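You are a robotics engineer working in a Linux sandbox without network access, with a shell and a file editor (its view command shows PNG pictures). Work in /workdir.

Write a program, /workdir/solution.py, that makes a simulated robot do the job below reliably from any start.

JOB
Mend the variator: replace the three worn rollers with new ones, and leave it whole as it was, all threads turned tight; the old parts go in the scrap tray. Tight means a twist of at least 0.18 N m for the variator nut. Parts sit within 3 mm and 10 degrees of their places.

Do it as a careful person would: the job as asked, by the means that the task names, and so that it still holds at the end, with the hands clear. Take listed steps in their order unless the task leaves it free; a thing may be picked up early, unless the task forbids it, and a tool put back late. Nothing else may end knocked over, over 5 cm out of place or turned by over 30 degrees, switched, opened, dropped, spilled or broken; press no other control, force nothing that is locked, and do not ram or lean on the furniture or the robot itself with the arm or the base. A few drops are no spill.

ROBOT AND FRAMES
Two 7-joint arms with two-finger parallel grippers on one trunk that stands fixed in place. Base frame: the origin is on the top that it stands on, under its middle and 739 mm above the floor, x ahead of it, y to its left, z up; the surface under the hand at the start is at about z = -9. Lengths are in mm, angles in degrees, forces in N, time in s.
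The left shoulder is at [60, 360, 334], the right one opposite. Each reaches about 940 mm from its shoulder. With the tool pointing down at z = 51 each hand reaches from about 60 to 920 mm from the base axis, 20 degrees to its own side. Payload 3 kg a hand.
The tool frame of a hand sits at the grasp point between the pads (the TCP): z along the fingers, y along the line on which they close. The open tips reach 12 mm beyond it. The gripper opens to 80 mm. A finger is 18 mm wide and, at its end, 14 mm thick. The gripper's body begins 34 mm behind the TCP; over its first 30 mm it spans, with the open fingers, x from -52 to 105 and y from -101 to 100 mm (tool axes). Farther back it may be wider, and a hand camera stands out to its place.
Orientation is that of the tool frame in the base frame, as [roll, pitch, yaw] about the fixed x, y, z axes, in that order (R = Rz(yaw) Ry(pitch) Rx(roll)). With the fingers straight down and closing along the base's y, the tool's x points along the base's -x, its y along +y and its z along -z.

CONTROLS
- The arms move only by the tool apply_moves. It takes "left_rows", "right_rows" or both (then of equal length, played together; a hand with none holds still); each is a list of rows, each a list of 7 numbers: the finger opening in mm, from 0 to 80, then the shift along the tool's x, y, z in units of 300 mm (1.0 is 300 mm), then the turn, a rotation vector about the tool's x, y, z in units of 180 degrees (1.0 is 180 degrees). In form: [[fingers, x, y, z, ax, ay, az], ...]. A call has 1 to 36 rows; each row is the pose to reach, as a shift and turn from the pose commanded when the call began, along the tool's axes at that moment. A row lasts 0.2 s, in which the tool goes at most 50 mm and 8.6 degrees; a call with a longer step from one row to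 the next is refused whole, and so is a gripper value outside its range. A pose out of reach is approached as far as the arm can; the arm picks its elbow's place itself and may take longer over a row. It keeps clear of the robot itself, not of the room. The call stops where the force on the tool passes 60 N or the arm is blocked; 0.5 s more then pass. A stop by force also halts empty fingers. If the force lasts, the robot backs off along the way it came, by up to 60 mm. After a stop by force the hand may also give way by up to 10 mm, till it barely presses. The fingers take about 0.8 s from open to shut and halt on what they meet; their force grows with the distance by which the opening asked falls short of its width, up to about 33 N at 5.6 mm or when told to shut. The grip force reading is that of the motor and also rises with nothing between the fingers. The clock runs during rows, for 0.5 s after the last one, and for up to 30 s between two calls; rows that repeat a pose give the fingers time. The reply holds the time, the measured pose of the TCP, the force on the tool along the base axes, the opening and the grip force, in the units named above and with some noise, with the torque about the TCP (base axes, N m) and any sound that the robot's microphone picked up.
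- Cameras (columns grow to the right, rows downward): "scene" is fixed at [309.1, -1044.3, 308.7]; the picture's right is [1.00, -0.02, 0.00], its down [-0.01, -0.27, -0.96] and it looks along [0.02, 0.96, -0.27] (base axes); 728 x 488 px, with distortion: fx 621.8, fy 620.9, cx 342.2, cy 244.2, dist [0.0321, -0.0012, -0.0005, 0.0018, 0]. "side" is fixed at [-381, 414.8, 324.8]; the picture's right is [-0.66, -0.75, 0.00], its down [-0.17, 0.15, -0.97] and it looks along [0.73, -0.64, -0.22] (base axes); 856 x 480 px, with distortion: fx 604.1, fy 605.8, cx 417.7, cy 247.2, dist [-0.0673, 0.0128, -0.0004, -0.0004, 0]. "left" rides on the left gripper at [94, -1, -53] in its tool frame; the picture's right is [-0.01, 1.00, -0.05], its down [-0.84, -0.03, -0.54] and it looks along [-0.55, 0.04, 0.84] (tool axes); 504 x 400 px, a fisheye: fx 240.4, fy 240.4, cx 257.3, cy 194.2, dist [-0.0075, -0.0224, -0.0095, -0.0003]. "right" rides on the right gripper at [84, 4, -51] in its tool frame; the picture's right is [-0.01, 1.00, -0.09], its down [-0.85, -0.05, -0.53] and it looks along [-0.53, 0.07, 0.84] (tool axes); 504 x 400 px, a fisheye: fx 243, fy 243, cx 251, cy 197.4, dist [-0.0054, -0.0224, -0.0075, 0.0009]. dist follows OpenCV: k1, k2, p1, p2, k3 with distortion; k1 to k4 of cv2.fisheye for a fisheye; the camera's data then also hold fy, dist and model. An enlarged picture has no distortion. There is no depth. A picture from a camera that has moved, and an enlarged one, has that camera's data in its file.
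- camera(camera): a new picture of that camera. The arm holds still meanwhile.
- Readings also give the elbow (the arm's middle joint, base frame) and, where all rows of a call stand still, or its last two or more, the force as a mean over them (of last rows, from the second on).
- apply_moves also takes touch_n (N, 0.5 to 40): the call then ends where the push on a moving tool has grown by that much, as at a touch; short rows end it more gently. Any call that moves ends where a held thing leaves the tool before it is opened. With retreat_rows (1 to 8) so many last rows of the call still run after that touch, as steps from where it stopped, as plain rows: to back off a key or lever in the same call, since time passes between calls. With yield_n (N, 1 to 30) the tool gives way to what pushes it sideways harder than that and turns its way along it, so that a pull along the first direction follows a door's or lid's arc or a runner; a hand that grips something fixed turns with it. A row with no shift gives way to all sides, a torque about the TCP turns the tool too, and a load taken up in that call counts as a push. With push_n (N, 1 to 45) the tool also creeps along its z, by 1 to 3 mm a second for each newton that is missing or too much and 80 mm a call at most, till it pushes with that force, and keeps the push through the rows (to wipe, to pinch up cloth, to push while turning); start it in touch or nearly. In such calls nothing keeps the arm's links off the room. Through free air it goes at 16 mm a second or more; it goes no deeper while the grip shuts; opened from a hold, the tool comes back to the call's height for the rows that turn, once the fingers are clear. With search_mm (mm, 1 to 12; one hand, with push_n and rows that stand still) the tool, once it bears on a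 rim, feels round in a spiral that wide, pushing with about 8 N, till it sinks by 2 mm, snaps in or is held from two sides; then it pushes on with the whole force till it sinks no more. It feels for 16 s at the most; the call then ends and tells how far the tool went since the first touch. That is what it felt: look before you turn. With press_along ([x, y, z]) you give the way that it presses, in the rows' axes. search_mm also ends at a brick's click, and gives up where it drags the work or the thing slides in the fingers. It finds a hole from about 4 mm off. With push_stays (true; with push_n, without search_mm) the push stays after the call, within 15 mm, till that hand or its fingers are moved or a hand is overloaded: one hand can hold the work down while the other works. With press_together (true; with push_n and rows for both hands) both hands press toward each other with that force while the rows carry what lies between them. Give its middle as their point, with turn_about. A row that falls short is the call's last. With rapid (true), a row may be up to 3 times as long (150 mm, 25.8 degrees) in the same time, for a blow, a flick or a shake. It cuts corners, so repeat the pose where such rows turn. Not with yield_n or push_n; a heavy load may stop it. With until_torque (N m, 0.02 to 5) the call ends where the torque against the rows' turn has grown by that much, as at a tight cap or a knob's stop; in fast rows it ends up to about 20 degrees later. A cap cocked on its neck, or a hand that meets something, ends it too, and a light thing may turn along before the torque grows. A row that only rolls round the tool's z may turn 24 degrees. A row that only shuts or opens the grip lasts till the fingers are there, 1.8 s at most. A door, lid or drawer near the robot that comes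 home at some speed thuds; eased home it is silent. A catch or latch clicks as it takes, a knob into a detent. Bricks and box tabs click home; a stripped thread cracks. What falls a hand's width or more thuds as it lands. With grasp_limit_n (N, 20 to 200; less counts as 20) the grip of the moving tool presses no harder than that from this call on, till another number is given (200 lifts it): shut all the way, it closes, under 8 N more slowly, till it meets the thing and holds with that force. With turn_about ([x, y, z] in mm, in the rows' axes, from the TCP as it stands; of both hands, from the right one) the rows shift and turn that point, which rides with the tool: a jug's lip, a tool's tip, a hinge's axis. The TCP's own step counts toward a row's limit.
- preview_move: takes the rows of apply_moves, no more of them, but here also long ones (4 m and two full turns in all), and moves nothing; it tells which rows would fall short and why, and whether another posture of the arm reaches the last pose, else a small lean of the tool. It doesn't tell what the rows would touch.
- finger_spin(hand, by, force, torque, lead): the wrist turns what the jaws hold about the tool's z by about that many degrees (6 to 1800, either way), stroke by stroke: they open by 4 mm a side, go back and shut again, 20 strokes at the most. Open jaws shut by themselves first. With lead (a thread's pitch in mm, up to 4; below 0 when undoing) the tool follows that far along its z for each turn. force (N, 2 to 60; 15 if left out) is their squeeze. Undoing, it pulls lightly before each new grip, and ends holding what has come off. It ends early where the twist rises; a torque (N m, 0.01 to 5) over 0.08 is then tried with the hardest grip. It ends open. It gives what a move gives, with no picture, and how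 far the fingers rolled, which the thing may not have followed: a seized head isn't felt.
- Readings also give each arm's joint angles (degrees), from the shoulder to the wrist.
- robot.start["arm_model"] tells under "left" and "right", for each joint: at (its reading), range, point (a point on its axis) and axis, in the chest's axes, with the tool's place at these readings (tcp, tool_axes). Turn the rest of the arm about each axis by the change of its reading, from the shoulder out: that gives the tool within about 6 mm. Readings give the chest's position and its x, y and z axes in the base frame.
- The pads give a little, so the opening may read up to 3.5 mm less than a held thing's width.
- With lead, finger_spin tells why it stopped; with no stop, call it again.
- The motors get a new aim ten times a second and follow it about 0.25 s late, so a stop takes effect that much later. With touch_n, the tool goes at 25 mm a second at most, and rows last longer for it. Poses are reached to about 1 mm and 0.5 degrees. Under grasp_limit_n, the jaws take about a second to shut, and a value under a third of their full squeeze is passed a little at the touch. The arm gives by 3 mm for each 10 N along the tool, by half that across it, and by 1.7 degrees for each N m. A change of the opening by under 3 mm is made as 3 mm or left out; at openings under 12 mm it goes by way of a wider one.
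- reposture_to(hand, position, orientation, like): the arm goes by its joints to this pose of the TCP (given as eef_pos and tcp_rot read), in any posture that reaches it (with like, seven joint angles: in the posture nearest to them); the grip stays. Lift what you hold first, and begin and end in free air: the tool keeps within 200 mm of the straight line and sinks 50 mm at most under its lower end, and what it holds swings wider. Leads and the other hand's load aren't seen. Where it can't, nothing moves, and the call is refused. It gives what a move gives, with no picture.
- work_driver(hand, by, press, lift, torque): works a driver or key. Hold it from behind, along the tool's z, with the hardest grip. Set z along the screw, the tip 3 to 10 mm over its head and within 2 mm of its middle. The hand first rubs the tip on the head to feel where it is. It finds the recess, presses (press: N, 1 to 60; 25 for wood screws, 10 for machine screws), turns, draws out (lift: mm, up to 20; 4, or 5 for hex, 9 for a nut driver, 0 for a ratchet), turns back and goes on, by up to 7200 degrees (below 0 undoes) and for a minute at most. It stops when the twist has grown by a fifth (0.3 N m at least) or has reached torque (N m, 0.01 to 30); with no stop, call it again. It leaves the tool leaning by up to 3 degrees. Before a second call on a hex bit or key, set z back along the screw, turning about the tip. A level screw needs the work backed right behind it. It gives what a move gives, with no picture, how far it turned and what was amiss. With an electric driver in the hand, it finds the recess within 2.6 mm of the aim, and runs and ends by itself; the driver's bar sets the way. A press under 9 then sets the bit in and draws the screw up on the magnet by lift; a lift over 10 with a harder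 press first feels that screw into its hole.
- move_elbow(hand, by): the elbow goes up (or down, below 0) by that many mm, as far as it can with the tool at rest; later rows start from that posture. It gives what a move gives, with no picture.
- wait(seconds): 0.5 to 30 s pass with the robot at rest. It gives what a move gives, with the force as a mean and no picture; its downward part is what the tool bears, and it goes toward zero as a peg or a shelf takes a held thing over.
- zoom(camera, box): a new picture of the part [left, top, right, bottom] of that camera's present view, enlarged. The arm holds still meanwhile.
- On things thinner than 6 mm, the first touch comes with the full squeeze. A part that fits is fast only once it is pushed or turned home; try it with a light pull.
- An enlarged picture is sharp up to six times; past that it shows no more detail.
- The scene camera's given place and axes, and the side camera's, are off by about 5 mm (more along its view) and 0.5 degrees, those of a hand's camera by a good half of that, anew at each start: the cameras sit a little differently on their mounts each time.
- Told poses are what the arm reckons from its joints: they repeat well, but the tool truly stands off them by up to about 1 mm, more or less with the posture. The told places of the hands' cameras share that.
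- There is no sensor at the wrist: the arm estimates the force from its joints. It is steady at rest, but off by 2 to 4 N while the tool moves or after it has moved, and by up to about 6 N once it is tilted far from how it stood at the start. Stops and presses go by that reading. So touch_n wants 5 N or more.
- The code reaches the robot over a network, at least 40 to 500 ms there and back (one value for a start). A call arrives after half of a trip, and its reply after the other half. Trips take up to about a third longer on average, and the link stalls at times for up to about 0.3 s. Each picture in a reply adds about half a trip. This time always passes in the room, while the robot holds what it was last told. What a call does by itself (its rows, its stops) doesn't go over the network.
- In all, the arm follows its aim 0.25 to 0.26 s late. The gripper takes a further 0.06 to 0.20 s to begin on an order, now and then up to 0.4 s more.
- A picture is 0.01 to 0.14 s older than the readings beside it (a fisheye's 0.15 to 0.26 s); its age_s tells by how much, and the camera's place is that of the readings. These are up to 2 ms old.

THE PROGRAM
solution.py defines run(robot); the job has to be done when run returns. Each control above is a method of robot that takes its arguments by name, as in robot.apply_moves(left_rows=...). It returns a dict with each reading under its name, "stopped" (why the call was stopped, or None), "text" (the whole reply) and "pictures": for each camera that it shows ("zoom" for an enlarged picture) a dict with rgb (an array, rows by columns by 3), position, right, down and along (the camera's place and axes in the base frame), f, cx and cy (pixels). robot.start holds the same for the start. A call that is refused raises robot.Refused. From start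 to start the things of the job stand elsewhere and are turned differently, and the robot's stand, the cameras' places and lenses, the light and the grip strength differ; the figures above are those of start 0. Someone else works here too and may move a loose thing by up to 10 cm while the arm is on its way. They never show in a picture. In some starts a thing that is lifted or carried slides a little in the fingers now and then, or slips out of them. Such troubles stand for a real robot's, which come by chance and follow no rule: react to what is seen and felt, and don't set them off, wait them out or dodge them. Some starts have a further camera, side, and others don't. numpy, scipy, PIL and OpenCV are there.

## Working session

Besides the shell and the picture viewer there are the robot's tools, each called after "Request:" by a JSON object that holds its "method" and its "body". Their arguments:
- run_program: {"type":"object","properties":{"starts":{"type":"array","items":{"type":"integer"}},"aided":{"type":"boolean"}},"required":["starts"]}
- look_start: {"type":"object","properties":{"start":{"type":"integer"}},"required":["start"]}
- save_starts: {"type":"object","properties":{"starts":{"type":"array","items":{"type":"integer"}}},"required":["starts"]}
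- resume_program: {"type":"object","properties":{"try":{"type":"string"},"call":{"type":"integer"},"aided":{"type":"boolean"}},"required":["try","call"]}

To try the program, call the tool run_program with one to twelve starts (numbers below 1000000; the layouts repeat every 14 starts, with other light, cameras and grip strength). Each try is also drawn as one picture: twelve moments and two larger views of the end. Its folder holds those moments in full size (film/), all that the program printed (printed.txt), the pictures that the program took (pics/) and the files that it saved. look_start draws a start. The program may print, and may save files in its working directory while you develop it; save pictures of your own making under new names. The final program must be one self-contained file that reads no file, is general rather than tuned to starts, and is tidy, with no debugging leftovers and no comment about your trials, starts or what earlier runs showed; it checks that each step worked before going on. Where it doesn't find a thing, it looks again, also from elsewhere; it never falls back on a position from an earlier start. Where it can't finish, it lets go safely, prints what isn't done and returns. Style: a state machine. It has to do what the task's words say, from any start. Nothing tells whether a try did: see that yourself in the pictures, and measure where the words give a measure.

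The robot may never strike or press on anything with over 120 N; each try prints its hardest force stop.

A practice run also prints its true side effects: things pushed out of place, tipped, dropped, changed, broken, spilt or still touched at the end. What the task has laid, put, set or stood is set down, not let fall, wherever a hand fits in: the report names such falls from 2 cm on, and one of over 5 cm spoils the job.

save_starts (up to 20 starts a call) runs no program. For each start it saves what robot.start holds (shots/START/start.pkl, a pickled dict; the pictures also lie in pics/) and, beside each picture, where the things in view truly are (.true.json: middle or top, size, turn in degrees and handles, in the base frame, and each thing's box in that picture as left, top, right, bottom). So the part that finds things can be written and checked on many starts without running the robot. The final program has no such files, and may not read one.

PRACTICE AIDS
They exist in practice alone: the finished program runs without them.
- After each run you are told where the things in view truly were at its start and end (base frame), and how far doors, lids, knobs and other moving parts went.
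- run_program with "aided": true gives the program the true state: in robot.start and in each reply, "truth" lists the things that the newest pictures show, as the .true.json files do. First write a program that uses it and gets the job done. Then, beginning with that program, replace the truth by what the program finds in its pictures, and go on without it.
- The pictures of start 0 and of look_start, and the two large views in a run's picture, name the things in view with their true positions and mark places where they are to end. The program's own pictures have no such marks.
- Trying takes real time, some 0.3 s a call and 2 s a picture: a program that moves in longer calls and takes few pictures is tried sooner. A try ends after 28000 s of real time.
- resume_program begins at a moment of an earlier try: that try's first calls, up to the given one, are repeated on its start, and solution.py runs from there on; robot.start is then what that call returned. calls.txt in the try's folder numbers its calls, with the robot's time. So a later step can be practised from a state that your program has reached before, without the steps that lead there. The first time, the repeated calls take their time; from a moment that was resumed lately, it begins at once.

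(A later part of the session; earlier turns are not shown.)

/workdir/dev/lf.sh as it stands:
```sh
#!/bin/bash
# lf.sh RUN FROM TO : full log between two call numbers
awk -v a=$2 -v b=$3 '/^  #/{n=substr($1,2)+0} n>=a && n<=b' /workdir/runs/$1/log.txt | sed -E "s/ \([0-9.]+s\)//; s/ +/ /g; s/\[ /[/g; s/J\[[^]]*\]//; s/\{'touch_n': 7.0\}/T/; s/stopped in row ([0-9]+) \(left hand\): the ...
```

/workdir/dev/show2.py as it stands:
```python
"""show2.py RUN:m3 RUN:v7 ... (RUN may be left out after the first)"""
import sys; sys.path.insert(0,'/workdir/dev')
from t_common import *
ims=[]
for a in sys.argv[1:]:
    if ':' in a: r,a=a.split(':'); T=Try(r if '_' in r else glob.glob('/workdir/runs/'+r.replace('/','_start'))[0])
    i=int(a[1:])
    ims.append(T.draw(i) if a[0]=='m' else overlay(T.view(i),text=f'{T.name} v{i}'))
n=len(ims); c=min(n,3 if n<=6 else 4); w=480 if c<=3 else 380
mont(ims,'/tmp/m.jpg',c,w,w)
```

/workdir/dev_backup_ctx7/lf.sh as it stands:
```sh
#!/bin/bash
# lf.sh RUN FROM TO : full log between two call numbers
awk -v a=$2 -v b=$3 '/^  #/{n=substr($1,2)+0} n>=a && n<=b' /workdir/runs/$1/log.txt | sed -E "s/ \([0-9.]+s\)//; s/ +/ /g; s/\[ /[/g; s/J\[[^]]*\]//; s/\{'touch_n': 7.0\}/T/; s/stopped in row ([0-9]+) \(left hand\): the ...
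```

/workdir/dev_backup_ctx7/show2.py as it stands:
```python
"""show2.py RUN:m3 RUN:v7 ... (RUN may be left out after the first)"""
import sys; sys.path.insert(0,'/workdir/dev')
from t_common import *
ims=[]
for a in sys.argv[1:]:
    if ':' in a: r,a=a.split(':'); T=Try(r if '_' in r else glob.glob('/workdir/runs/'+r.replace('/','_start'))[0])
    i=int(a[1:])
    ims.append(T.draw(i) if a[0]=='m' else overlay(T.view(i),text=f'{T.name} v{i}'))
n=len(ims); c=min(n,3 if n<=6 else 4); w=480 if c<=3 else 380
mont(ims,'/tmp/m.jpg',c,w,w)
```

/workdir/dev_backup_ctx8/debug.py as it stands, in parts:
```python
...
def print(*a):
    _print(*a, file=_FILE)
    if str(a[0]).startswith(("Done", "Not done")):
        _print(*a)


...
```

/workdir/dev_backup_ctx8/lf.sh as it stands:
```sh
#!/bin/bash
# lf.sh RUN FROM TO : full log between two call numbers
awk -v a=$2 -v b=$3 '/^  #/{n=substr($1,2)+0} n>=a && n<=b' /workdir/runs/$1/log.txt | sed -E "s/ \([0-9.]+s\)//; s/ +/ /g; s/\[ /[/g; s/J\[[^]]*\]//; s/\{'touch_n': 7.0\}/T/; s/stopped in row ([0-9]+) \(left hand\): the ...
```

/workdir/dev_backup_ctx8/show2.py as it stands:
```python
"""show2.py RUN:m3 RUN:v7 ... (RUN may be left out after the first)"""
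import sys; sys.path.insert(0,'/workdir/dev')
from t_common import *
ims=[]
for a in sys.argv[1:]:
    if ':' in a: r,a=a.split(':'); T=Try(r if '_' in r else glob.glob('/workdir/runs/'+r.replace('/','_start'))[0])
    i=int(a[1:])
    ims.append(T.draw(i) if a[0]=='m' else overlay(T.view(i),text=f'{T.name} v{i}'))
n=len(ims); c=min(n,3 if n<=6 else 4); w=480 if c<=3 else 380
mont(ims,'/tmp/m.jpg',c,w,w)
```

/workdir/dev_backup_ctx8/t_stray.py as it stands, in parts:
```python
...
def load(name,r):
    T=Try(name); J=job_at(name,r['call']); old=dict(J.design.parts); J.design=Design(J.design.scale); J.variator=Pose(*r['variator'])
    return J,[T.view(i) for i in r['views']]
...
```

```bash
cd /workdir && sed -n 320,330p dev/p3_job.py && cat dev/debug.py && cat dev/inject.py && cat dev/t_common.py && cat dev/t_stray.py && cat dev/ed.py && ls tries 2>/dev/null | tail -3; ls
```

```text
        """Brings the variator's pose up to date from where the hand is; gives the view."""
        view = self.look(self.variator.place(drum(85, 10, 60)))
        places, play = ([self.variator], 0.3) if self.measured else (view.at_any_size(self.variator), 8)
        turns = range(-44, 45, 2) if self.measured else range(-8, 9, 2)
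        guesses = [place.turned("z", turn) for place in places for turn in turns]
        score, pose = match(view, self.design.variator[self.level], guesses, 14,
                            (3, 3, play, 0.2, 0.2, 2), cell=0.6)
        if score < 0.5:
            self.variator, self.placed = None, False
            raise Setback("the variator is not where it was")
        self.variator = self.on_table(view, pose)


# ============================================================ DEBUG WRAPPER (not in final build)
import pickle as _pickle, time as _time, traceback as _tb
np.set_printoptions(precision=1, suppress=True, linewidth=200)
_LOG = {"views": [], "matches": []}
_TRUTH = []
_FILE = open("log.txt", "w", buffering=1)
_print = print


def print(*a):
    _print(*a, file=_FILE)
    if str(a[0]).startswith(("Done", "Not done")):
        _print(*a)


class _Spy:
    def __init__(self, robot):
        self._r, self.start, self.Refused, self.n = robot, robot.start, robot.Refused, 0

    def __getattr__(self, name):
        def call(**kw):
            global _TRUTH
            self.n += 1
            side = kw.get("hand") or kw.get("camera") or ("left" if "left_rows" in kw else "right")
            extra = {k: v for k, v in kw.items() if not k.endswith("_rows") and k not in ("hand", "camera", "position", "orientation", "like")}
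            try:
                r = getattr(self._r, name)(**kw)
            except self.Refused as e:
                print(f"  #{self.n} {name} REFUSED {e}")
                raise
            if r.get("pictures"):
                _TRUTH = r.get("truth") or []
            if name == "preview_move":
                if "fall short" in r["text"]:
                    print(f"  #{self.n} preview: {r['text'].split('short: ')[1].replace('(1 is at the shoulder)', '').split(' posture')[0][:130]}")
            elif "time_s" in r and side + "_eef_pos" in r:
                p = Pose(r[side + "_eef_pos"], about("xyz", r[side + "_tcp_rot"]))
                sound = [l for l in r["text"].split("\n") if "sound" in l.lower() or "heard" in l.lower()]
                print(f"  #{self.n} {side[0]} {name[:5]}{len(kw.get(side + '_rows', []))} t{r['time_s']} {p.p} y{nearest_turn(facing(p), 0):.1f} l{leaning(p):.1f}"
                      f" w{r[side + '_width']} F{np.array(r[side + '_contact_force'])} Mz{r[side + '_moment'][2]}"
                      f" J{np.array(r[side + '_joint angles']).round().astype(int).tolist()} {extra or ''} {(r['stopped'] or '')[:75]} {sound or ''}")
            return r
        return call


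_look, _match, _run = Arm.look, match, run


def _spy_look(self, points=None):
    v = _look(self, points)
    v.index = len(_LOG["views"])
    v.call = self.robot.n
    v.truth = _TRUTH
    _LOG["views"].append(dict(picture={k: x for k, x in v.picture.items() if k != "rgb"}, call=v.call,
                              camera=(v.camera.p, v.camera.R), tool=(v.tool.p, v.tool.R), width=self.width, truth=_TRUTH))
    return v


def match(view, shape, guesses, radius, spread, *a, **k):
    t = _time.process_time()
    score, pose = _match(view, shape, guesses, radius, spread, *a, **k)
    who = "<".join(f.name for f in _tb.extract_stack()[-2:-4:-1])
    print(f"  #{view.call} v{view.index} m{len(_LOG['matches'])} {who} score {score:.2f} at {pose.p} off {pose.p - guesses[0].p}"
          f" yaw {pose.yaw:.1f} tilt {pose.tilt:.1f} ({_time.process_time() - t:.1f}s)")
    _LOG["matches"].append(dict(view=view.index, shape=dict(shape.__dict__, lie=(shape.lie.p, shape.lie.R)), guesses=[(g.p, g.R) for g in guesses], radius=radius,
                                spread=spread, a=a, k=k, score=score, pose=(pose.p, pose.R), who=who, open=np.packbits(view.open)))
    return score, pose


Arm.look = _spy_look
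import zlib as _zlib, io as _io, base64 as _b64
_next_state, _init = Job.next_state, Job.__init__
_RESUME = None


class _Out(_pickle.Pickler):
    def persistent_id(self, o):
        return "robot" if isinstance(o, _Spy) else o.__name__ if isinstance(o, type) and o.__module__ == Job.__module__ else None


def _spy_next_state(self):
    state = {k: v for k, v in self.__dict__.items()}
    for arm in (self.arm, self.idle_arm):
        arm.lens = dict(arm.lens, rgb=np.zeros(np.shape(arm.lens["rgb"]), np.uint8))
    b = _io.BytesIO()
    _Out(b).dump(state)
    _LOG.setdefault("jobs", {})[self.arm.robot.n] = _zlib.compress(b.getvalue(), 1)
    return _next_state(self)


def _spy_init(self, robot):
    if not _RESUME:
        return _init(self, robot)
    u = _pickle.Unpickler(_io.BytesIO(_zlib.decompress(_b64.b64decode(_RESUME[1]))))
    u.persistent_load = lambda name: robot if name == "robot" else globals()[name]
    self.__dict__.update(u.load())
    robot.n = _RESUME[0]
    for arm in (self.arm, self.idle_arm):
        arm.__dict__.setdefault("torques", [])
    self.design.__init__(self.design.scale) if "redesign" in _RESUME[2] else None
    exec(_RESUME[2].replace("redesign", ""), globals(), dict(job=self))


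Job.next_state, Job.__init__ = _spy_next_state, _spy_init


def run(robot):
    try:
        _run(_Spy(robot))
    finally:
        _pickle.dump(_LOG, open("percept.pkl", "wb"))


# ============================================================ DROP HARNESS (dev only): opens the fingers on the way
_NEAR, _FAR, _KINDS, _MOST, _ORACLE = 170.0, 4000.0, ("nut", "washer", "gear", WORN, NEW), 2, True
_NAMES = {"nut": "variator nut", "washer": "thick washer", "gear": "starter gear", "plate": "ramp plate", WORN: "worn roller", NEW: "cream roller"}
_JOB, _RNG, _DROPS = [], [], Counter()
_send, _init2, _find_loose = Arm.send, Job.__init__, Job.find_stray


def _drop_init(self, robot):
    _init2(self, robot)
    _JOB.append(self)
    _RNG.append(np.random.default_rng(int(1e4 * abs(self.arm.mount.p.sum()))))


def _drop_send(self, rows, **limits):
    job = _JOB[0] if _JOB else None
    if job and job.held and not limits and self.width > 5 and job.held.kind in _KINDS and _DROPS[job.held.kind] < _MOST:
        last = self.pose.p
        for k, row in enumerate(rows):
            p = self.pose.place(np.array(row[1:4]) * 300)
            step, last, r = apart(p, last) + 0.15 * abs(p[2] - last[2]), p, apart(p, job.variator.p)
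            if p[2] > job.table + 85 and _RNG[0].random() < step / (_NEAR if r < 100 else _FAR):
                _DROPS[job.held.kind] += 1
                k = max(k - 1, 0)
                rows = [list(x) for x in (rows + rows[-1:] * 3)[:k + 3]]
                for x in rows[k:]:
                    x[0] = self.width + 6
                _send(self, rows)
                self.robot.wait(seconds=2)
                _send(self, self.rows([self.pose] * 2))
                self.look()
                print(f"INJECT {job.held.kind} r{r:.0f} z{p[2] - job.table:.0f} ->", [(*(int(v) for v in (apart(t['centre'], job.variator.p), t['centre'][2] - job.table, t['tilt'])),) for t in _lost(job, job.held.kind, _TRUTH)])
                return False
    return _send(self, rows, **limits)


def _lost(job, kind, truth):
    known = [i.middle for i in job.lying] + [(job.variator @ job.design.seat(a)).p + UP * 9.6 for a in job.seats_with(WORN, NEW)]
    return [t for t in truth if t["name"] == _NAMES[kind] and all(np.linalg.norm(t["centre"] - k) > 7 for k in known)
            and not any(np.linalg.norm(job.tray.p + s - t["centre"]) < 25 for s in job.scrapped if job.tray)]


def _oracle(self, views, kind):
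    t = _time.process_time()
    mine = _find_loose(self, views, kind)
    lost = [t for t in _lost(self, kind, sum((v.truth for v in views), [])) if apart(t["centre"], self.variator.p) < 115][-1:]
    _LOG.setdefault("rummages", []).append(dict(views=[v.index for v in views], kind=kind, lost=lost, call=views[0].call, variator=(self.variator.p, self.variator.R)))
    print("  loose", mine and mine.middle, max([f[0] for f in self.__dict__.pop("fits", [])], default=0), "true", [t["centre"] for t in lost], _time.process_time() - t)
    if mine and not any(np.linalg.norm(mine.middle - t["centre"]) < 5 for t in lost):
        print("FALSE")
    if not _ORACLE or not lost or mine:
        return mine
    part = self.design.parts.get(kind, self.design.standing_roller)
    guesses = part.tumbled(np.array(lost[0]["centre"]), 60 if kind in STACK else 90)
    score, pose = max((refine(views, part.shape, p, (1, 1, 1, 8, 8, 10)) for v in views for p in search(v, part.shape, guesses, 2.5, 0.5, 3)), key=lambda f: f[0])
    print(f"ORACLE {score:.2f} t{pose.tilt:.0f}")
    return self.as_item(kind, pose)


Arm.send, Job.__init__, Job.find_stray = _drop_send, _drop_init, _oracle
PATIENCE = 8
import sys,pickle,time,glob,os
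sys.path.insert(0,'/workdir/dev')
for _f in ('p1_vision','p2_arm','p3_job'):
    if os.path.exists(f'/workdir/dev/{_f}.py'): exec(compile(open(f'/workdir/dev/{_f}.py').read(),f'/workdir/dev/{_f}.py','exec'))
from mont import mont
np.set_printoptions(precision=2,suppress=True,linewidth=160)
class Try:
    """the views and matches of a debug run"""
    def __init__(s,folder):
        s.dir=folder if os.path.isdir(folder) else '/workdir/runs/'+folder
        s.name=os.path.basename(s.dir.rstrip('/'))
        d=pickle.load(open(s.dir+'/percept.pkl','rb')); s.views,s.matches=d['views'],d['matches']
        s.files=sorted([f for f in glob.glob(s.dir+'/pics/*.png') if not os.path.basename(f).startswith('000_')],key=lambda f:int(os.path.basename(f).split('_')[0]))
        s.files=s.files[len(s.files)-len(s.views):]
    def view(s,i):
        v=s.views[i]; pic=dict(v['picture'],rgb=cv2.imread(s.files[i])[...,::-1])
        return View(pic,Pose(*v['camera']),Pose(*v['tool']),v['width'])
    def match(s,j):
        m=s.matches[j]; v=s.view(m['view']); sh=Shape.__new__(Shape); sh.__dict__.update(m['shape']); sh.lie=Pose(*sh.lie)
        v.open=np.unpackbits(m['open'])[:v.open.size].reshape(v.open.shape)
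        return v,sh,Pose(*m['pose']),m
    def draw(s,j):
        v,sh,p,m=s.match(j); return overlay(v,[(sh,p)],text=f"{s.name} m{j} {m['who'][:18]} {m['score']:.2f}")
def overlay(view,items=(),z=2,text=''):
    im=np.clip(view.rgb[...,::-1],0,255).astype(np.uint8).copy()
    im[view.open==0]=(im[view.open==0]*0.8+np.array([0,0,35])).astype(np.uint8)
    im=cv2.resize(im,None,fx=z,fy=z,interpolation=cv2.INTER_CUBIC)
    for shape,pose in items:
        _,_,px,_=view.edges(shape,pose)
        for x,y in px: cv2.circle(im,(int(round((x+.5)*z-.5)),int(round((y+.5)*z-.5))),2,(0,255,0),-1)
    cv2.putText(im,text,(4,30),0,1.1,(0,255,255),2)
    return im
def job_at(run,call):
    import zlib,io
    jobs=pickle.load(open(f'/workdir/runs/{run}/percept.pkl','rb'))['jobs']
    u=pickle.Unpickler(io.BytesIO(zlib.decompress(jobs[max(k for k in jobs if k<=call)])))
    u.persistent_load=lambda name: None if name=='robot' else globals()[name]
    J=Job.__new__(Job); J.__dict__.update(u.load()); return J
"""find_stray on the logged rummages"""
import sys; sys.path.insert(0,'/workdir/dev')
from t_common import *
from multiprocessing import Pool
def load(name,r):
    T=Try(name); J=job_at(name,r['call']); old=dict(J.design.parts); J.design=Design(J.design.scale); J.variator=Pose(*r['variator'])
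    return J,[T.view(i) for i in r['views']]
def one(a):
    cv2.setNumThreads(1)
    name,r=a; J,views=load(name,r); t=time.process_time(); it=J.find_stray(views,r['kind']); t=time.process_time()-t
    c=np.array(r['lost'][0]['centre']) if r['lost'] else np.zeros(3)
    good=max([f for f in J.fits if np.linalg.norm(f[1].middle-c)<5],key=lambda f:f[0],default=None)
    bad=max([f for f in J.fits if np.linalg.norm(f[1].middle-c)>=12],key=lambda f:f[0],default=None)
    d=lambda f: f"{f[0]:.2f} r{apart(f[1].middle,J.variator.p):.0f} z{f[1].middle[2]-J.table:.0f} t{f[1].pose.tilt:.0f}" if f else '-'
    tr=f"r{apart(c,J.variator.p):.0f} z{c[2]-J.table:.0f} t{r['lost'][0]['tilt']}" if r['lost'] else '-'
    ways=len(J.ways_to_take(it)) if it and J.seat_of(it) is None else 'seat' if it else ''
    return f"{name[:3]}/{name[9:]} v{r['views'][0]} {r['kind'][:4]} true {tr} | got {d(good)} | false {d(bad)} | {t:.0f}s {ways}"
if __name__=='__main__':
    jobs=[]
    for d in sorted(sum([glob.glob(f'/workdir/runs/{r}*') for r in sys.argv[1:]],[])):
        last=None
        for r in pickle.load(open(d+'/percept.pkl','rb')).get('rummages',[]):
            key=(r['kind'],[t['centre'] for t in r['lost']])
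            if key!=last: jobs.append((os.path.basename(d),r))
            last=key
    print('\n'.join(Pool(2).map(one,jobs)))
def edit(name,*pairs):
    f=f'/workdir/dev/{name}.py'; s=open(f).read()
    for a,b in zip(pairs[::2],pairs[1::2]):
        assert s.count(a)==1,(s.count(a),a)
        s=s.replace(a,b)
    open(f,'w').write(s)
dev
dev_backup_ctx7
dev_backup_ctx8
pics
runs
shots
solution.py
solution_ctx8_start.py
start0
```

```bash
cd /workdir && python3 dev/st.py 030 | cut -c1-900
```

```text
== 111 slid m undo lay [104 nut r20 z135 -> [(1, 92, 0)]] rumm undo [141 nut r0 z115 -> [(1, 92, 0)]] rumm undo lay take lay take lay [218 gear r27 z135 -> [(0, 69, 0)]] rumm take lay take lay insp extr scra [289 worn r27 z185 -> [(37, 44, 138)]] rumm fetc [313 FETCH: fingers met something beside worn] fetc [315 FETCH: worn N.A.] rumm [327 ORACLE 0.75 t38] fetc [342 FETCH: fingers met something beside worn] +fetc scra [367 SCRAP: left arm was held up] [368 The worn was dropped.] rumm extr scra extr scra hunt [480 HUNT: worn is not in sight] rumm hunt [553 HUNT: worn is not in sight] +++++++[1086 Not done]
== 113 m undo lay [101 nut r15 z135 -> [(0, 93, 0)]] rumm undo [133 UNDO_NUT: fingers missed nut] [136 RECOVER: left arm was held up] undo [142 UNDO_NUT: nut is not seen on shaft] undo [148 UNDO_NUT: nut is not seen on shaft] +++++++[195 Not done]
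== 115 slid m undo lay [117 nut r51 z135 -> [(39, 62, 0)]] rumm fetc lay take lay [165 washer r27 z135 -> [(1, 79, 0)]] rumm take lay [195 washer r0 z135 -> [(1, 79, 0)]] +rumm take lay take lay take lay insp 3X hunt fetc seat insp fetc seat insp hunt fetc seat insp fetc put [479 PUT_ON: plate does not go into its place] put fetc put [526 gear r57 z135 -> [(108, 3, 0)]] rumm fetc put fetc [586 FETCH: fingers missed washer] fetc [593 FETCH: washer N.A.] hunt fetc put N slid [768 Done: va]
== 116 m undo lay [97 nut r63 z135 -> [(29, 66, 90)]] rumm [112 ORACLE 0.36 t45] fetc [117 FETCH: nut N.A.] rumm [130 ORACLE 0.36 t45] fetc [135 FETCH: nut N.A.] ++++++++++++++[266 Not done]
== 117 slid m undo lay [118 nut r0 z135 -> [(0, 96, 0)]] rumm undo [150 UNDO_NUT: fingers missed nut] undo [158 UNDO_NUT: variator is not where it was] surv slid undo [195 UNDO_NUT: fingers missed nut] undo [204 UNDO_NUT: nut is not seen on shaft] undo [210 UNDO_NUT: nut is not seen on shaft] +++++++[257 Not done]
== 118 slid m undo lay [113 nut r69 z135 -> [(133, 4, 180)]] rumm FALSE take lay [143 washer r99 z135 -> [(84, 8, 150)]] rumm take lay [173 gear r50 z135 -> [(136, 4, 180)]] +rumm FALSE take lay insp 3X [263 worn r237 z135 -> []] hunt [331 HUNT: worn is not in sight] rumm hunt [406 HUNT: worn is not in sight] rumm hunt fetc [472 FETCH: worn N.A.] +rumm hunt fetc [617 FETCH: worn N.A.] ++++++++[1188 Not done]
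== 119 slid m OPEN extr scra [186 worn r39 z135 -> [(30, 42, 90)]] rumm extr scra [215 worn r95 z135 -> [(203, 6, 0)]] rumm extr scra extr scra hunt fetc [279 FETCH: worn N.A.] hunt [343 HUNT: worn is not in sight] rumm hunt fetc scra hunt fetc seat [409 new r28 z135 -> [(180, 9, 90)]] rumm FALSE fetc [423 FETCH: new N.A.] rumm FALSE fetc [437 FETCH: new N.A.] +++++++[540 Not done]
== 120 slid m undo lay [127 nut r12 z135 -> [(1, 93, 0)]] rumm undo lay [166 nut r31 z135 -> [(185, 8, 90)]] rumm hunt take lay take lay [224 gear r26 z135 -> [(0, 68, 0)]] +rumm take lay [256 gear r0 z135 -> [(0, 68, 0)]] +rumm take lay take lay [304 LAY_DOWN: place for plate is not flat] lay [306 LAY_DOWN: there is no free place for plate] lay [308 LAY_DOWN: there is no free place for plate] +++++++[324 LEAVE: there is no free place for plate] [326 LEAVE: there is no free place for plate] [327 Not done]
== 121 slid m undo lay [113 nut r21 z135 -> [(169, 4, 180)]] rumm hunt take lay take lay [171 gear r49 z135 -> [(151, 4, 0)]] rumm hunt take lay insp extr scra [235 worn r254 z144 -> [(237, 13, 90)]] extr scra extr scra [273 worn r29 z135 -> [(31, 44, 90)]] rumm extr scra hunt fetc [376 FETCH: fingers met something beside worn] fetc [388 FETCH: fingers met something beside worn] fetc [395 FETCH: worn N.A.] hunt [460 HUNT: worn is not in sight] +++fetc [549 FETCH: worn N.A.] hunt [613 HUNT: worn is not in sight] ++++++++++[1157 Not done]
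== 122 m undo lay [99 nut r48 z135 -> [(29, 59, 0)]] rumm fetc lay [130 nut r57 z135 -> [(33, 59, 0)]] rumm fetc lay take lay [179 washer r56 z135 -> [(150, 1, 0)]] +rumm hunt take [215 gear r0 z100 -> [(0, 68, 0)]] rumm take lay take lay insp extr scra extr scra [304 worn r6 z135 -> [(30, 42, 90)]] rumm extr scra extr scra hunt fetc seat [380 new r7 z135 -> [(380, 17, 90), (40, 50, 102)]] rumm fetc seat [413 new r19 z172 -> [(380, 17, 90), (131, 6, 0)]] rumm FALSE fetc [427 FETCH: new N.A.] rumm FALSE fetc seat insp fetc seat insp fetc lay fetc lay fetc seat insp fetc put fetc put [622 gear r49 z135 -> [(114, 3, 180)]] rumm fetc put fetc put [687 washer r0 z135 -> [(33, 57, 0)]] rumm fetc put N [870 TIGHTEN: nut is not tight yet] tigh [928 Done: va]
== 123 slid m undo lay [103 nut r92 z135 -> [(68, 15, 0)]] rumm take lay take lay take lay insp 3X hunt fetc seat [257 new r51 z135 -> [(169, 9, 90)]] rumm FALSE fetc [283 FETCH: fingers missed new] fetc [298 FETCH: new N.A.] rumm FALSE fetc [322 FETCH: fingers missed new] fetc [347 FETCH: fingers met something beside new] fetc [349 FETCH: new N.A.] rumm FALSE fetc seat insp fetc seat [404 new r291 z92 -> [(395, 8, 90), (169, 9, 90)]] +++rumm FALSE hunt fetc seat insp rumm hunt [560 HUNT: new is not in sight] +rumm hunt [639 HUNT: new is not in sight] +++[684 Not done]
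== 124 m undo lay take lay take lay take [148 TAKE_OFF: left arm was held up] [149 The plate was dropped.] rumm [155 RUMMAGE: variator is not where it was] surv rumm [167 RUMMAGE: variator is not where it was] +++++++[242 Not done]
```

```bash
cd /workdir && dev/lf.sh 030_start124 138 168 230; dev/lf.sh 030_start113 116 142 230
```

```text
 #139 a13 [280.1 -89.6 133.3] y-86.5 l0.3 w44.5 F[0.2 -0.2 0.1] Mz0.03  
 #140 v20 m20 variator<visit_shaft 0.81 at [280.2 -89.1 -1.4] off [0.2 0.1 -0. ] yaw -116.9 tilt 0.1
 #141 v21 m21 on_shaft<top_part 0.69 at [280.3 -89.2 48. ] off [0.1 -0.1 -0. ] yaw -116.9 tilt 0.0
 on shaft plate 0.08
 #142 a2 [280.1 -89.5 133.2] y-86.8 l0.3 w33.5 F[0.4 -0.7 -0.4] Mz0.01  
 #143 a5 [280.5 -89.7 78.7] y-80.6 l-0.0 w33.5 F[0.2 1.1 1. ] Mz-0.07  
 #144 a3 [280. -88.4 74.3] y-81.0 l-0.0 w33.5 F[-0.3 -0.1 0.6] Mz0.01  T 
 #145 a3 [280.2 -89.4 71.5] y-81.0 l-0.0 w33.5 F[0.6 0. 0. ] Mz0.02  T 
 #146 a4 [281.1 -89.1 66. ] y-81.0 l0.1 w33.5 F[-0.7 0.2 0.7] Mz-0.02  T 
 #147 a2 [280.6 -89.3 66. ] y-81.0 l0.1 w24.2 F[0.2 0.4 0.8] Mz-0.08  
 #148 a11 [280.7 -89. 115.1] y-81.0 l0.1 w0.0 F[0.1 0.2 -0.7] Mz-0.07  stopped in row 11 (left hand): the held thing left the tool; the commanded 
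TAKE_OFF: the left arm was held up
RECOVER
 #149 a2 [280.8 -89. 114.9] y-81.0 l0.1 w0.0 F[0.2 0.1 -0.8] Mz-0.05  
The plate was dropped.
 #150 a2 [280.8 -88.9 114.9] y-81.0 l0.1 w6.0 F[0.2 0.1 -0.9] Mz-0.07  
 #151 a5 [280.7 -89.1 134.1] y-81.0 l0.1 w6.0 F[-0.4 -0.4 -0.2] Mz-0.02  
RUMMAGE
 #152 a2 [280.7 -89.1 133.9] y-81.0 l0.1 w79.5 F[-0.4 -0.5 -0.2] Mz0.0  
 #154 a15 [280.6 -88.4 133.5] y1.0 l0.0 w79.5 F[0.3 -0.2 0.7] Mz-0.06  
 #155 v22 m22 variator<visit_shaft 0.48 at [280.6 -88.9 -1. ] off [0.4 0.3 0.4] yaw -116.7 tilt 0.2
RUMMAGE: the variator is not where it was
RECOVER
 #156 a2 [280.6 -88.4 133.5] y1.0 l0.0 w79.5 F[0.2 -0.2 0.7] Mz-0.06  
 #157 a2 [280.6 -88.4 133.5] y1.0 l0.0 w79.5 F[0.2 -0.1 0.8] Mz-0.1  
SURVEY
 #158 a4 [300. -88.6 190.3] y1.0 l-0.0 w79.5 F[-1.7 0.6 -0.3] Mz-0.03  
 #159 l repos0 [369.8 -85.2 377.2] y0.1 l33.0 w79.5 F[1.3 -0.3 0.4] Mz-0.04  
 #161 a3 [369.7 -84.7 377.7] y0.1 l32.8 w79.5 F[0.6 0.3 -0.3] Mz0.02  
 #163 v24 m23 find_blue<survey 0.61 at [281.1 -89.3 -2.3] off [2.7 0.7 17.9] yaw -116.8 tilt 0.2
RUMMAGE
 #164 a2 [369.7 -84.7 377.6] y0.1 l32.9 w79.5 F[0.5 0.2 -0.3] Mz0.04  
 #166 a15 [280.3 -88.6 133.6] y1.0 l0.1 w79.5 F[-0.3 -1.4 0.5] Mz0.11  
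 #167 v25 m24 variator<visit_shaft 0.48 at [280.5 -89.2 -1.1] off [-0.7 0.2 0.3] yaw -116.9 tilt 0.3
RUMMAGE: the variator is not where it was
RECOVER
 #168 a2 [280.4 -88.6 133.7] y1.0 l0.1 w79.5 F[-0.2 -1.5 0.4] Mz0.08  
 #116 v17 m16 on_shaft<rummage 0.92 at [374.9 -169.3 82. ] off [-0.6 0.2 3.5] yaw -26.5 tilt 0.0
 on shaft nut 10.06
UNDO_NUT
 #118 a5 [375.3 -169.3 127.8] y136.1 l-0.1 w79.7 F[0. 0.5 0.4] Mz0.24  
 #119 v18 m17 variator<visit_shaft 0.70 at [375.4 -169.4 -6.1] off [-0.1 0.1 -0.1] yaw -26.4 tilt 0.1
 #120 v19 m18 on_shaft<top_part 0.89 at [374.8 -169. 81.7] off [-0.6 0.4 3.2] yaw -26.6 tilt 0.0
 on shaft nut 9.82
 #121 a2 [375.4 -169.3 127.7] y136.1 l-0.1 w26.5 F[0. 0.5 0.3] Mz0.22  
 #122 a3 [375.9 -169.5 108.6] y123.2 l-0.1 w26.5 F[0. -0.3 0.2] Mz0.15  
 #123 a4 [375.3 -169.3 104.3] y123.3 l0.1 w26.5 F[0.7 0.7 -0.2] Mz0.18  T 
 #124 a3 [375.2 -169.2 99.7] y123.3 l0.1 w26.5 F[0.3 1.1 0.7] Mz0.14  T 
 #125 a3 [375.3 -169.1 95.7] y123.8 l0.1 w26.5 F[-0.1 0.9 -0.5] Mz0.15  T 
 #126 a2 [375.3 -169.1 95.6] y123.8 l0.2 w16.8 F[-0.3 0.3 -1. ] Mz0.02  
 #127 a4 [375.4 -169.2 95.6] y124.7 l0.2 w16.8 F[-8.7 13.6 29.1] Mz0.02  
 #128 a8 [378.5 -170.7 92.4] y163.5 l0.2 w19.2 F[0.8 5.2 19.9] Mz-0.1  
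 #129 a10 [375. -170. 97.] y4.1 l0.3 w17.0 F[0.9 1. -1.6] Mz-0.01  
 #130 a2 [375.2 -169.9 96.8] y3.4 l0.3 w27.0 F[0.6 0.9 -1.3] Mz0.1  
 #131 a12 [375.1 -169.1 96.6] y123.3 l-0.1 w27.0 F[0.2 0.2 -0.5] Mz0.0  
 #132 a2 [375.7 -170.1 97.9] y123.6 l-0.2 w27.0 F[0. -0.3 -1. ] Mz0.04  
 #133 a2 [378.3 -171.9 105.1] y123.7 l0.3 w0.0 F[2.9 0.5 10.9] Mz0.06  
UNDO_NUT: the fingers missed the nut
RECOVER
 #134 a2 [378.2 -172. 105.1] y123.7 l0.3 w0.0 F[2.8 0.2 10.8] Mz0.05  
 #135 a2 [377.8 -172.4 105.9] y123.7 l0.3 w6.0 F[-0.2 0.7 0.6] Mz0.08  
 #136 a5 [375.8 -170. 120.5] y123.7 l-0.1 w6.0 F[-0.2 1.1 -0.4] Mz-0.01  
RECOVER: the left arm was held up
RECOVER
 #137 a2 [375.7 -170. 120.5] y123.7 l-0.1 w6.0 F[-0.4 1. -0.5] Mz-0.02  
 #138 a3 [375.8 -169.9 129.1] y123.7 l-0.1 w6.0 F[-0.3 0.6 -1.3] Mz-0.04  
UNDO_NUT
 #140 a5 [375.3 -169. 128.8] y135.8 l0.2 w6.0 F[0.3 0.5 -0.9] Mz0.05  
 #141 v20 m19 variator<visit_shaft 0.70 at [375.6 -169.4 -6.1] off [0.2 -0.1 -0. ] yaw -26.5 tilt 0.1
 #142 v21 m20 on_shaft<top_part 0.25 at [386.6 -182.1 84.4] off [11. -12.7 5.9] yaw 2.0 tilt 0.0
 on shaft nut -8.0
UNDO_NUT: the nut is not seen on the shaft
RECOVER
```

```bash
cd /workdir && for f in runs/*/log.txt; do grep -H -B4 -E "was dropped" $f | grep -E "left the tool|dropped|slipped" | cut -c1-150; done; ls runs | wc -l
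```

```text
runs/016_start2/log.txt-  #527 l apply6 t860.7 [405.7 -71.9  18.3] y-80.5 l0.0 w0.0 F[ 1.  -1.5  0.8] Mz-0.05 J[68, 35, -14, 124, 20, 23, -43]  stoppe
runs/016_start2/log.txt:The washer was dropped.
runs/018_start3/log.txt:The worn roller was dropped.
runs/023_start2/log.txt-  #175 l apply20 t312.5 [ 228.6 -121.8   50. ] y-70.0 l-0.1 w0.0 F[ 0.9 -0.7 -1.3] Mz-0.01 J[98, 28, -24, 133, 28, 24, -20]  s
runs/023_start2/log.txt:The plate was dropped.
runs/023_start3/log.txt-  #528 l apply13 t891.7 [ 338.2 -153.5  131.2] y-89.2 l0.4 w0.0 F[-0.6  2.1  1.2] Mz0.02 J[82, 24, -20, 120, 13, 39, -36]  sto
runs/023_start3/log.txt:The washer was dropped.
runs/026_start107/log.txt-  #308 l apply19 t526.1 [248.5 -43.5 130.7] y-84.5 l29.4 w0.0 F[0.4 1.2 0.5] Mz-0.06 J[43, 19, 25, 126, -16, 67, -6]  stoppe
runs/026_start107/log.txt:The new roller was dropped.
runs/029_start111/log.txt:The nut was dropped.
runs/029_start111/log.txt:The nut was dropped.
runs/029_start111/log.txt:The gear was dropped.
runs/029_start111/log.txt:The worn roller was dropped.
runs/029_start111/log.txt:The worn roller was dropped.
runs/029_start112/log.txt:The gear was dropped.
runs/029_start113/log.txt:The nut was dropped.
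runs/029_start113/log.txt:The nut was dropped.
runs/029_start113/log.txt:The washer was dropped.
runs/029_start113/log.txt:The worn roller was dropped.
runs/029_start113/log.txt:The worn roller was dropped.
runs/029_start114/log.txt:The worn roller was dropped.
runs/029_start114/log.txt:The worn roller was dropped.
runs/029_start114/log.txt:The new roller was dropped.
runs/030_start111/log.txt:The nut was dropped.
runs/030_start111/log.txt:The nut was dropped.
runs/030_start111/log.txt:The gear was dropped.
runs/030_start111/log.txt:The worn roller was dropped.
runs/030_start111/log.txt-  #367 l apply20 t615.7 [ 410.8 -288.4  132.5] y-178.7 l9.6 w0.0 F[ 1.6  0.1 -0.8] Mz-0.03 J[49, 43, 16, 89, -25, 41, -100] 
runs/030_start111/log.txt:The worn roller was dropped.
runs/030_start113/log.txt:The nut was dropped.
runs/030_start115/log.txt:The nut was dropped.
runs/030_start115/log.txt:The washer was dropped.
runs/030_start115/log.txt:The washer was dropped.
runs/030_start115/log.txt:The gear was dropped.
runs/030_start116/log.txt:The nut was dropped.
runs/030_start117/log.txt:The nut was dropped.
runs/030_start118/log.txt:The nut was dropped.
runs/030_start118/log.txt:The washer was dropped.
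runs/030_start118/log.txt:The gear was dropped.
runs/030_start118/log.txt:The worn roller was dropped.
runs/030_start119/log.txt:The worn roller was dropped.
runs/030_start119/log.txt:The worn roller was dropped.
runs/030_start119/log.txt:The new roller was dropped.
runs/030_start120/log.txt:The nut was dropped.
runs/030_start120/log.txt:The nut was dropped.
runs/030_start120/log.txt:The gear was dropped.
runs/030_start120/log.txt:The gear was dropped.
runs/030_start121/log.txt:The nut was dropped.
runs/030_start121/log.txt:The gear was dropped.
runs/030_start121/log.txt:The worn roller was dropped.
runs/030_start121/log.txt:The worn roller was dropped.
runs/030_start122/log.txt:The nut was dropped.
runs/030_start122/log.txt:The nut was dropped.
runs/030_start122/log.txt:The washer was dropped.
runs/030_start122/log.txt:The gear was dropped.
runs/030_start122/log.txt:The worn roller was dropped.
runs/030_start122/log.txt:The new roller was dropped.
runs/030_start122/log.txt:The new roller was dropped.
runs/030_start122/log.txt:The gear was dropped.
runs/030_start122/log.txt:The washer was dropped.
runs/030_start123/log.txt:The nut was dropped.
runs/030_start123/log.txt:The new roller was dropped.
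runs/030_start123/log.txt:The new roller was dropped.
runs/030_start124/log.txt-  #148 l apply11 t282.4 [280.7 -89.  115.1] y-81.0 l0.1 w0.0 F[ 0.1  0.2 -0.7] Mz-0.07 J[104, 18, -38, 137, 22, 30, -33]  st
runs/030_start124/log.txt:The plate was dropped.
84
```

```bash
cd /workdir && python3 dev/show2.py 030/124:m22 030/113:m18 m20 030/116:v14 && python3 - <<'E'
import pickle
d=pickle.load(open('/workdir/runs/030_start124/percept.pkl','rb'))
for i in (21,22):
  for t in d['views'][i]['truth']:
    if 'plate' in t['name'] or 'variator'==t['name']: print(t)
E
```

```text
{'name': 'ramp plate', 'centre': [280.0, -89.0, 55.0], 'size': [97.0, 97.0, 16.0], 'yaw': -117.0, 'tilt': 0, 'foot_top_z': [47.0, 63.0]}
{'name': 'ramp plate', 'centre': [281.0, -89.0, 55.0], 'size': [97.0, 97.0, 16.0], 'yaw': -117.0, 'tilt': 0, 'foot_top_z': [47.0, 63.0]}
```

View /tmp/m.jpg

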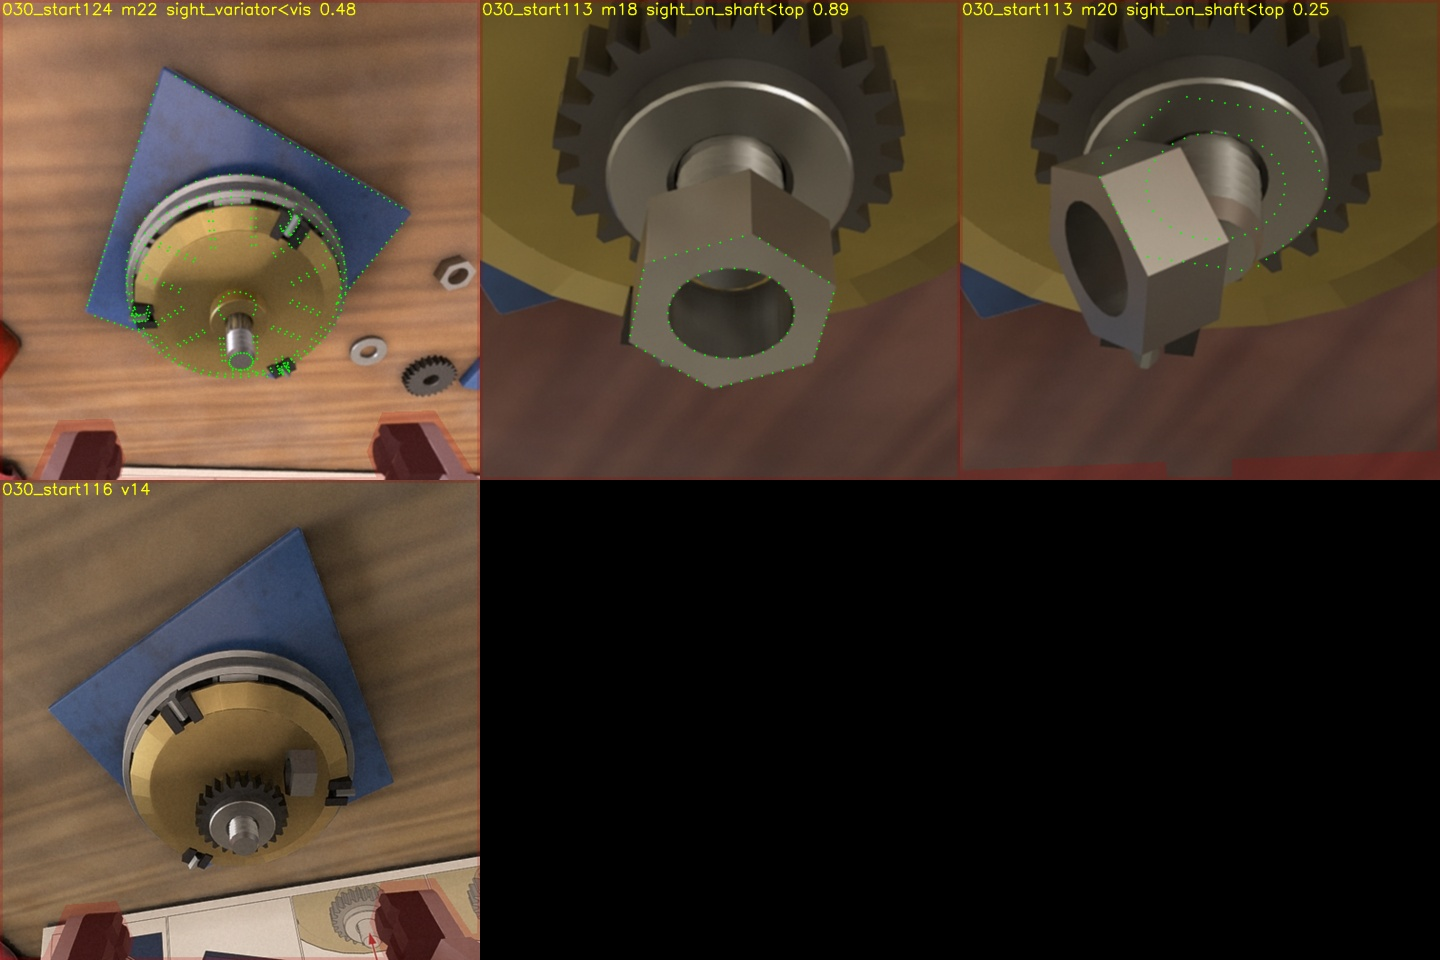

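```bash
cd /workdir && timeout 560 python3 dev/t_stray.py 030_start119 030_start122 030_start123 030_start121 029_start114 2>&1 | grep -E "new |worn"; cat dev/show_stray.py
```

```text
029/114 v28 worn true r73 z20 t90 | got 0.86 r74 z21 t1 | false - | 2s 2
029/114 v33 worn true r30 z43 t90 | got 0.77 r30 z42 t3 | false - | 3s seat
029/114 v60 new  true - | got - | false 0.55 r31 z40 t32 | 3s 0
030/119 v28 worn true r30 z42 t90 | got 0.75 r31 z43 t1 | false 0.19 r41 z61 t13 | 3s seat
030/119 v33 worn true - | got - | false - | 2s 
030/119 v113 new  true - | got - | false 0.72 r38 z45 t17 | 4s 0
030/121 v46 worn true r32 z45 t90 | got 0.77 r31 z44 t2 | false 0.40 r40 z73 t36 | 2s seat
030/121 v158 worn true - | got - | false - | 2s 
030/122 v54 worn true r30 z42 t90 | got 0.75 r30 z42 t0 | false 0.32 r44 z70 t15 | 3s seat
030/122 v69 new  true r41 z50 t102 | got 0.81 r40 z51 t12 | false 0.66 r39 z44 t17 | 4s 3
030/122 v74 new  true - | got - | false 0.70 r38 z45 t15 | 4s 0
030/123 v44 new  true - | got - | false 0.58 r38 z54 t7 | 4s 5
"""show_stray.py 029/111:38[:f|:t] ... : the three views with the best (false / true) fit"""
import sys; sys.path.insert(0,'/workdir/dev')
from t_stray import *
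ims=[]
for a in sys.argv[1:]:
    name,v,*w=a.split(':'); name=name.replace('/','_start')
    r=[r for r in pickle.load(open(f'/workdir/runs/{name}/percept.pkl','rb'))['rummages'] if r['views'][0]==int(v)][0]
    J,views=load(name,r); J.find_stray(views,r['kind']); c=np.array(r['lost'][0]['centre']) if r['lost'] else np.zeros(3)
    fits=[f for f in J.fits if not w or (np.linalg.norm(f[1].middle-c)<8)==(w[0]=='t')]
    s,it=max(fits,key=lambda f:f[0],default=(0,None))
    for V in views:
        im=overlay(V,[(it.part.shape,it.pose)] if it else [],z=3)
        x,y=(V.pixels(it.middle if it else c)*3).astype(int); x=np.clip(x,330,im.shape[1]-330); y=np.clip(y,330,im.shape[0]-330)
        im=im[y-330:y+330,x-330:x+330].copy(); cv2.putText(im,f"{a} {agreement(V,it.part.shape,it.pose) if it else 0:.2f}",(5,40),0,1.3,(0,255,255),3); ims.append(im)
mont(ims,'/tmp/m.jpg',6,260,260)
```

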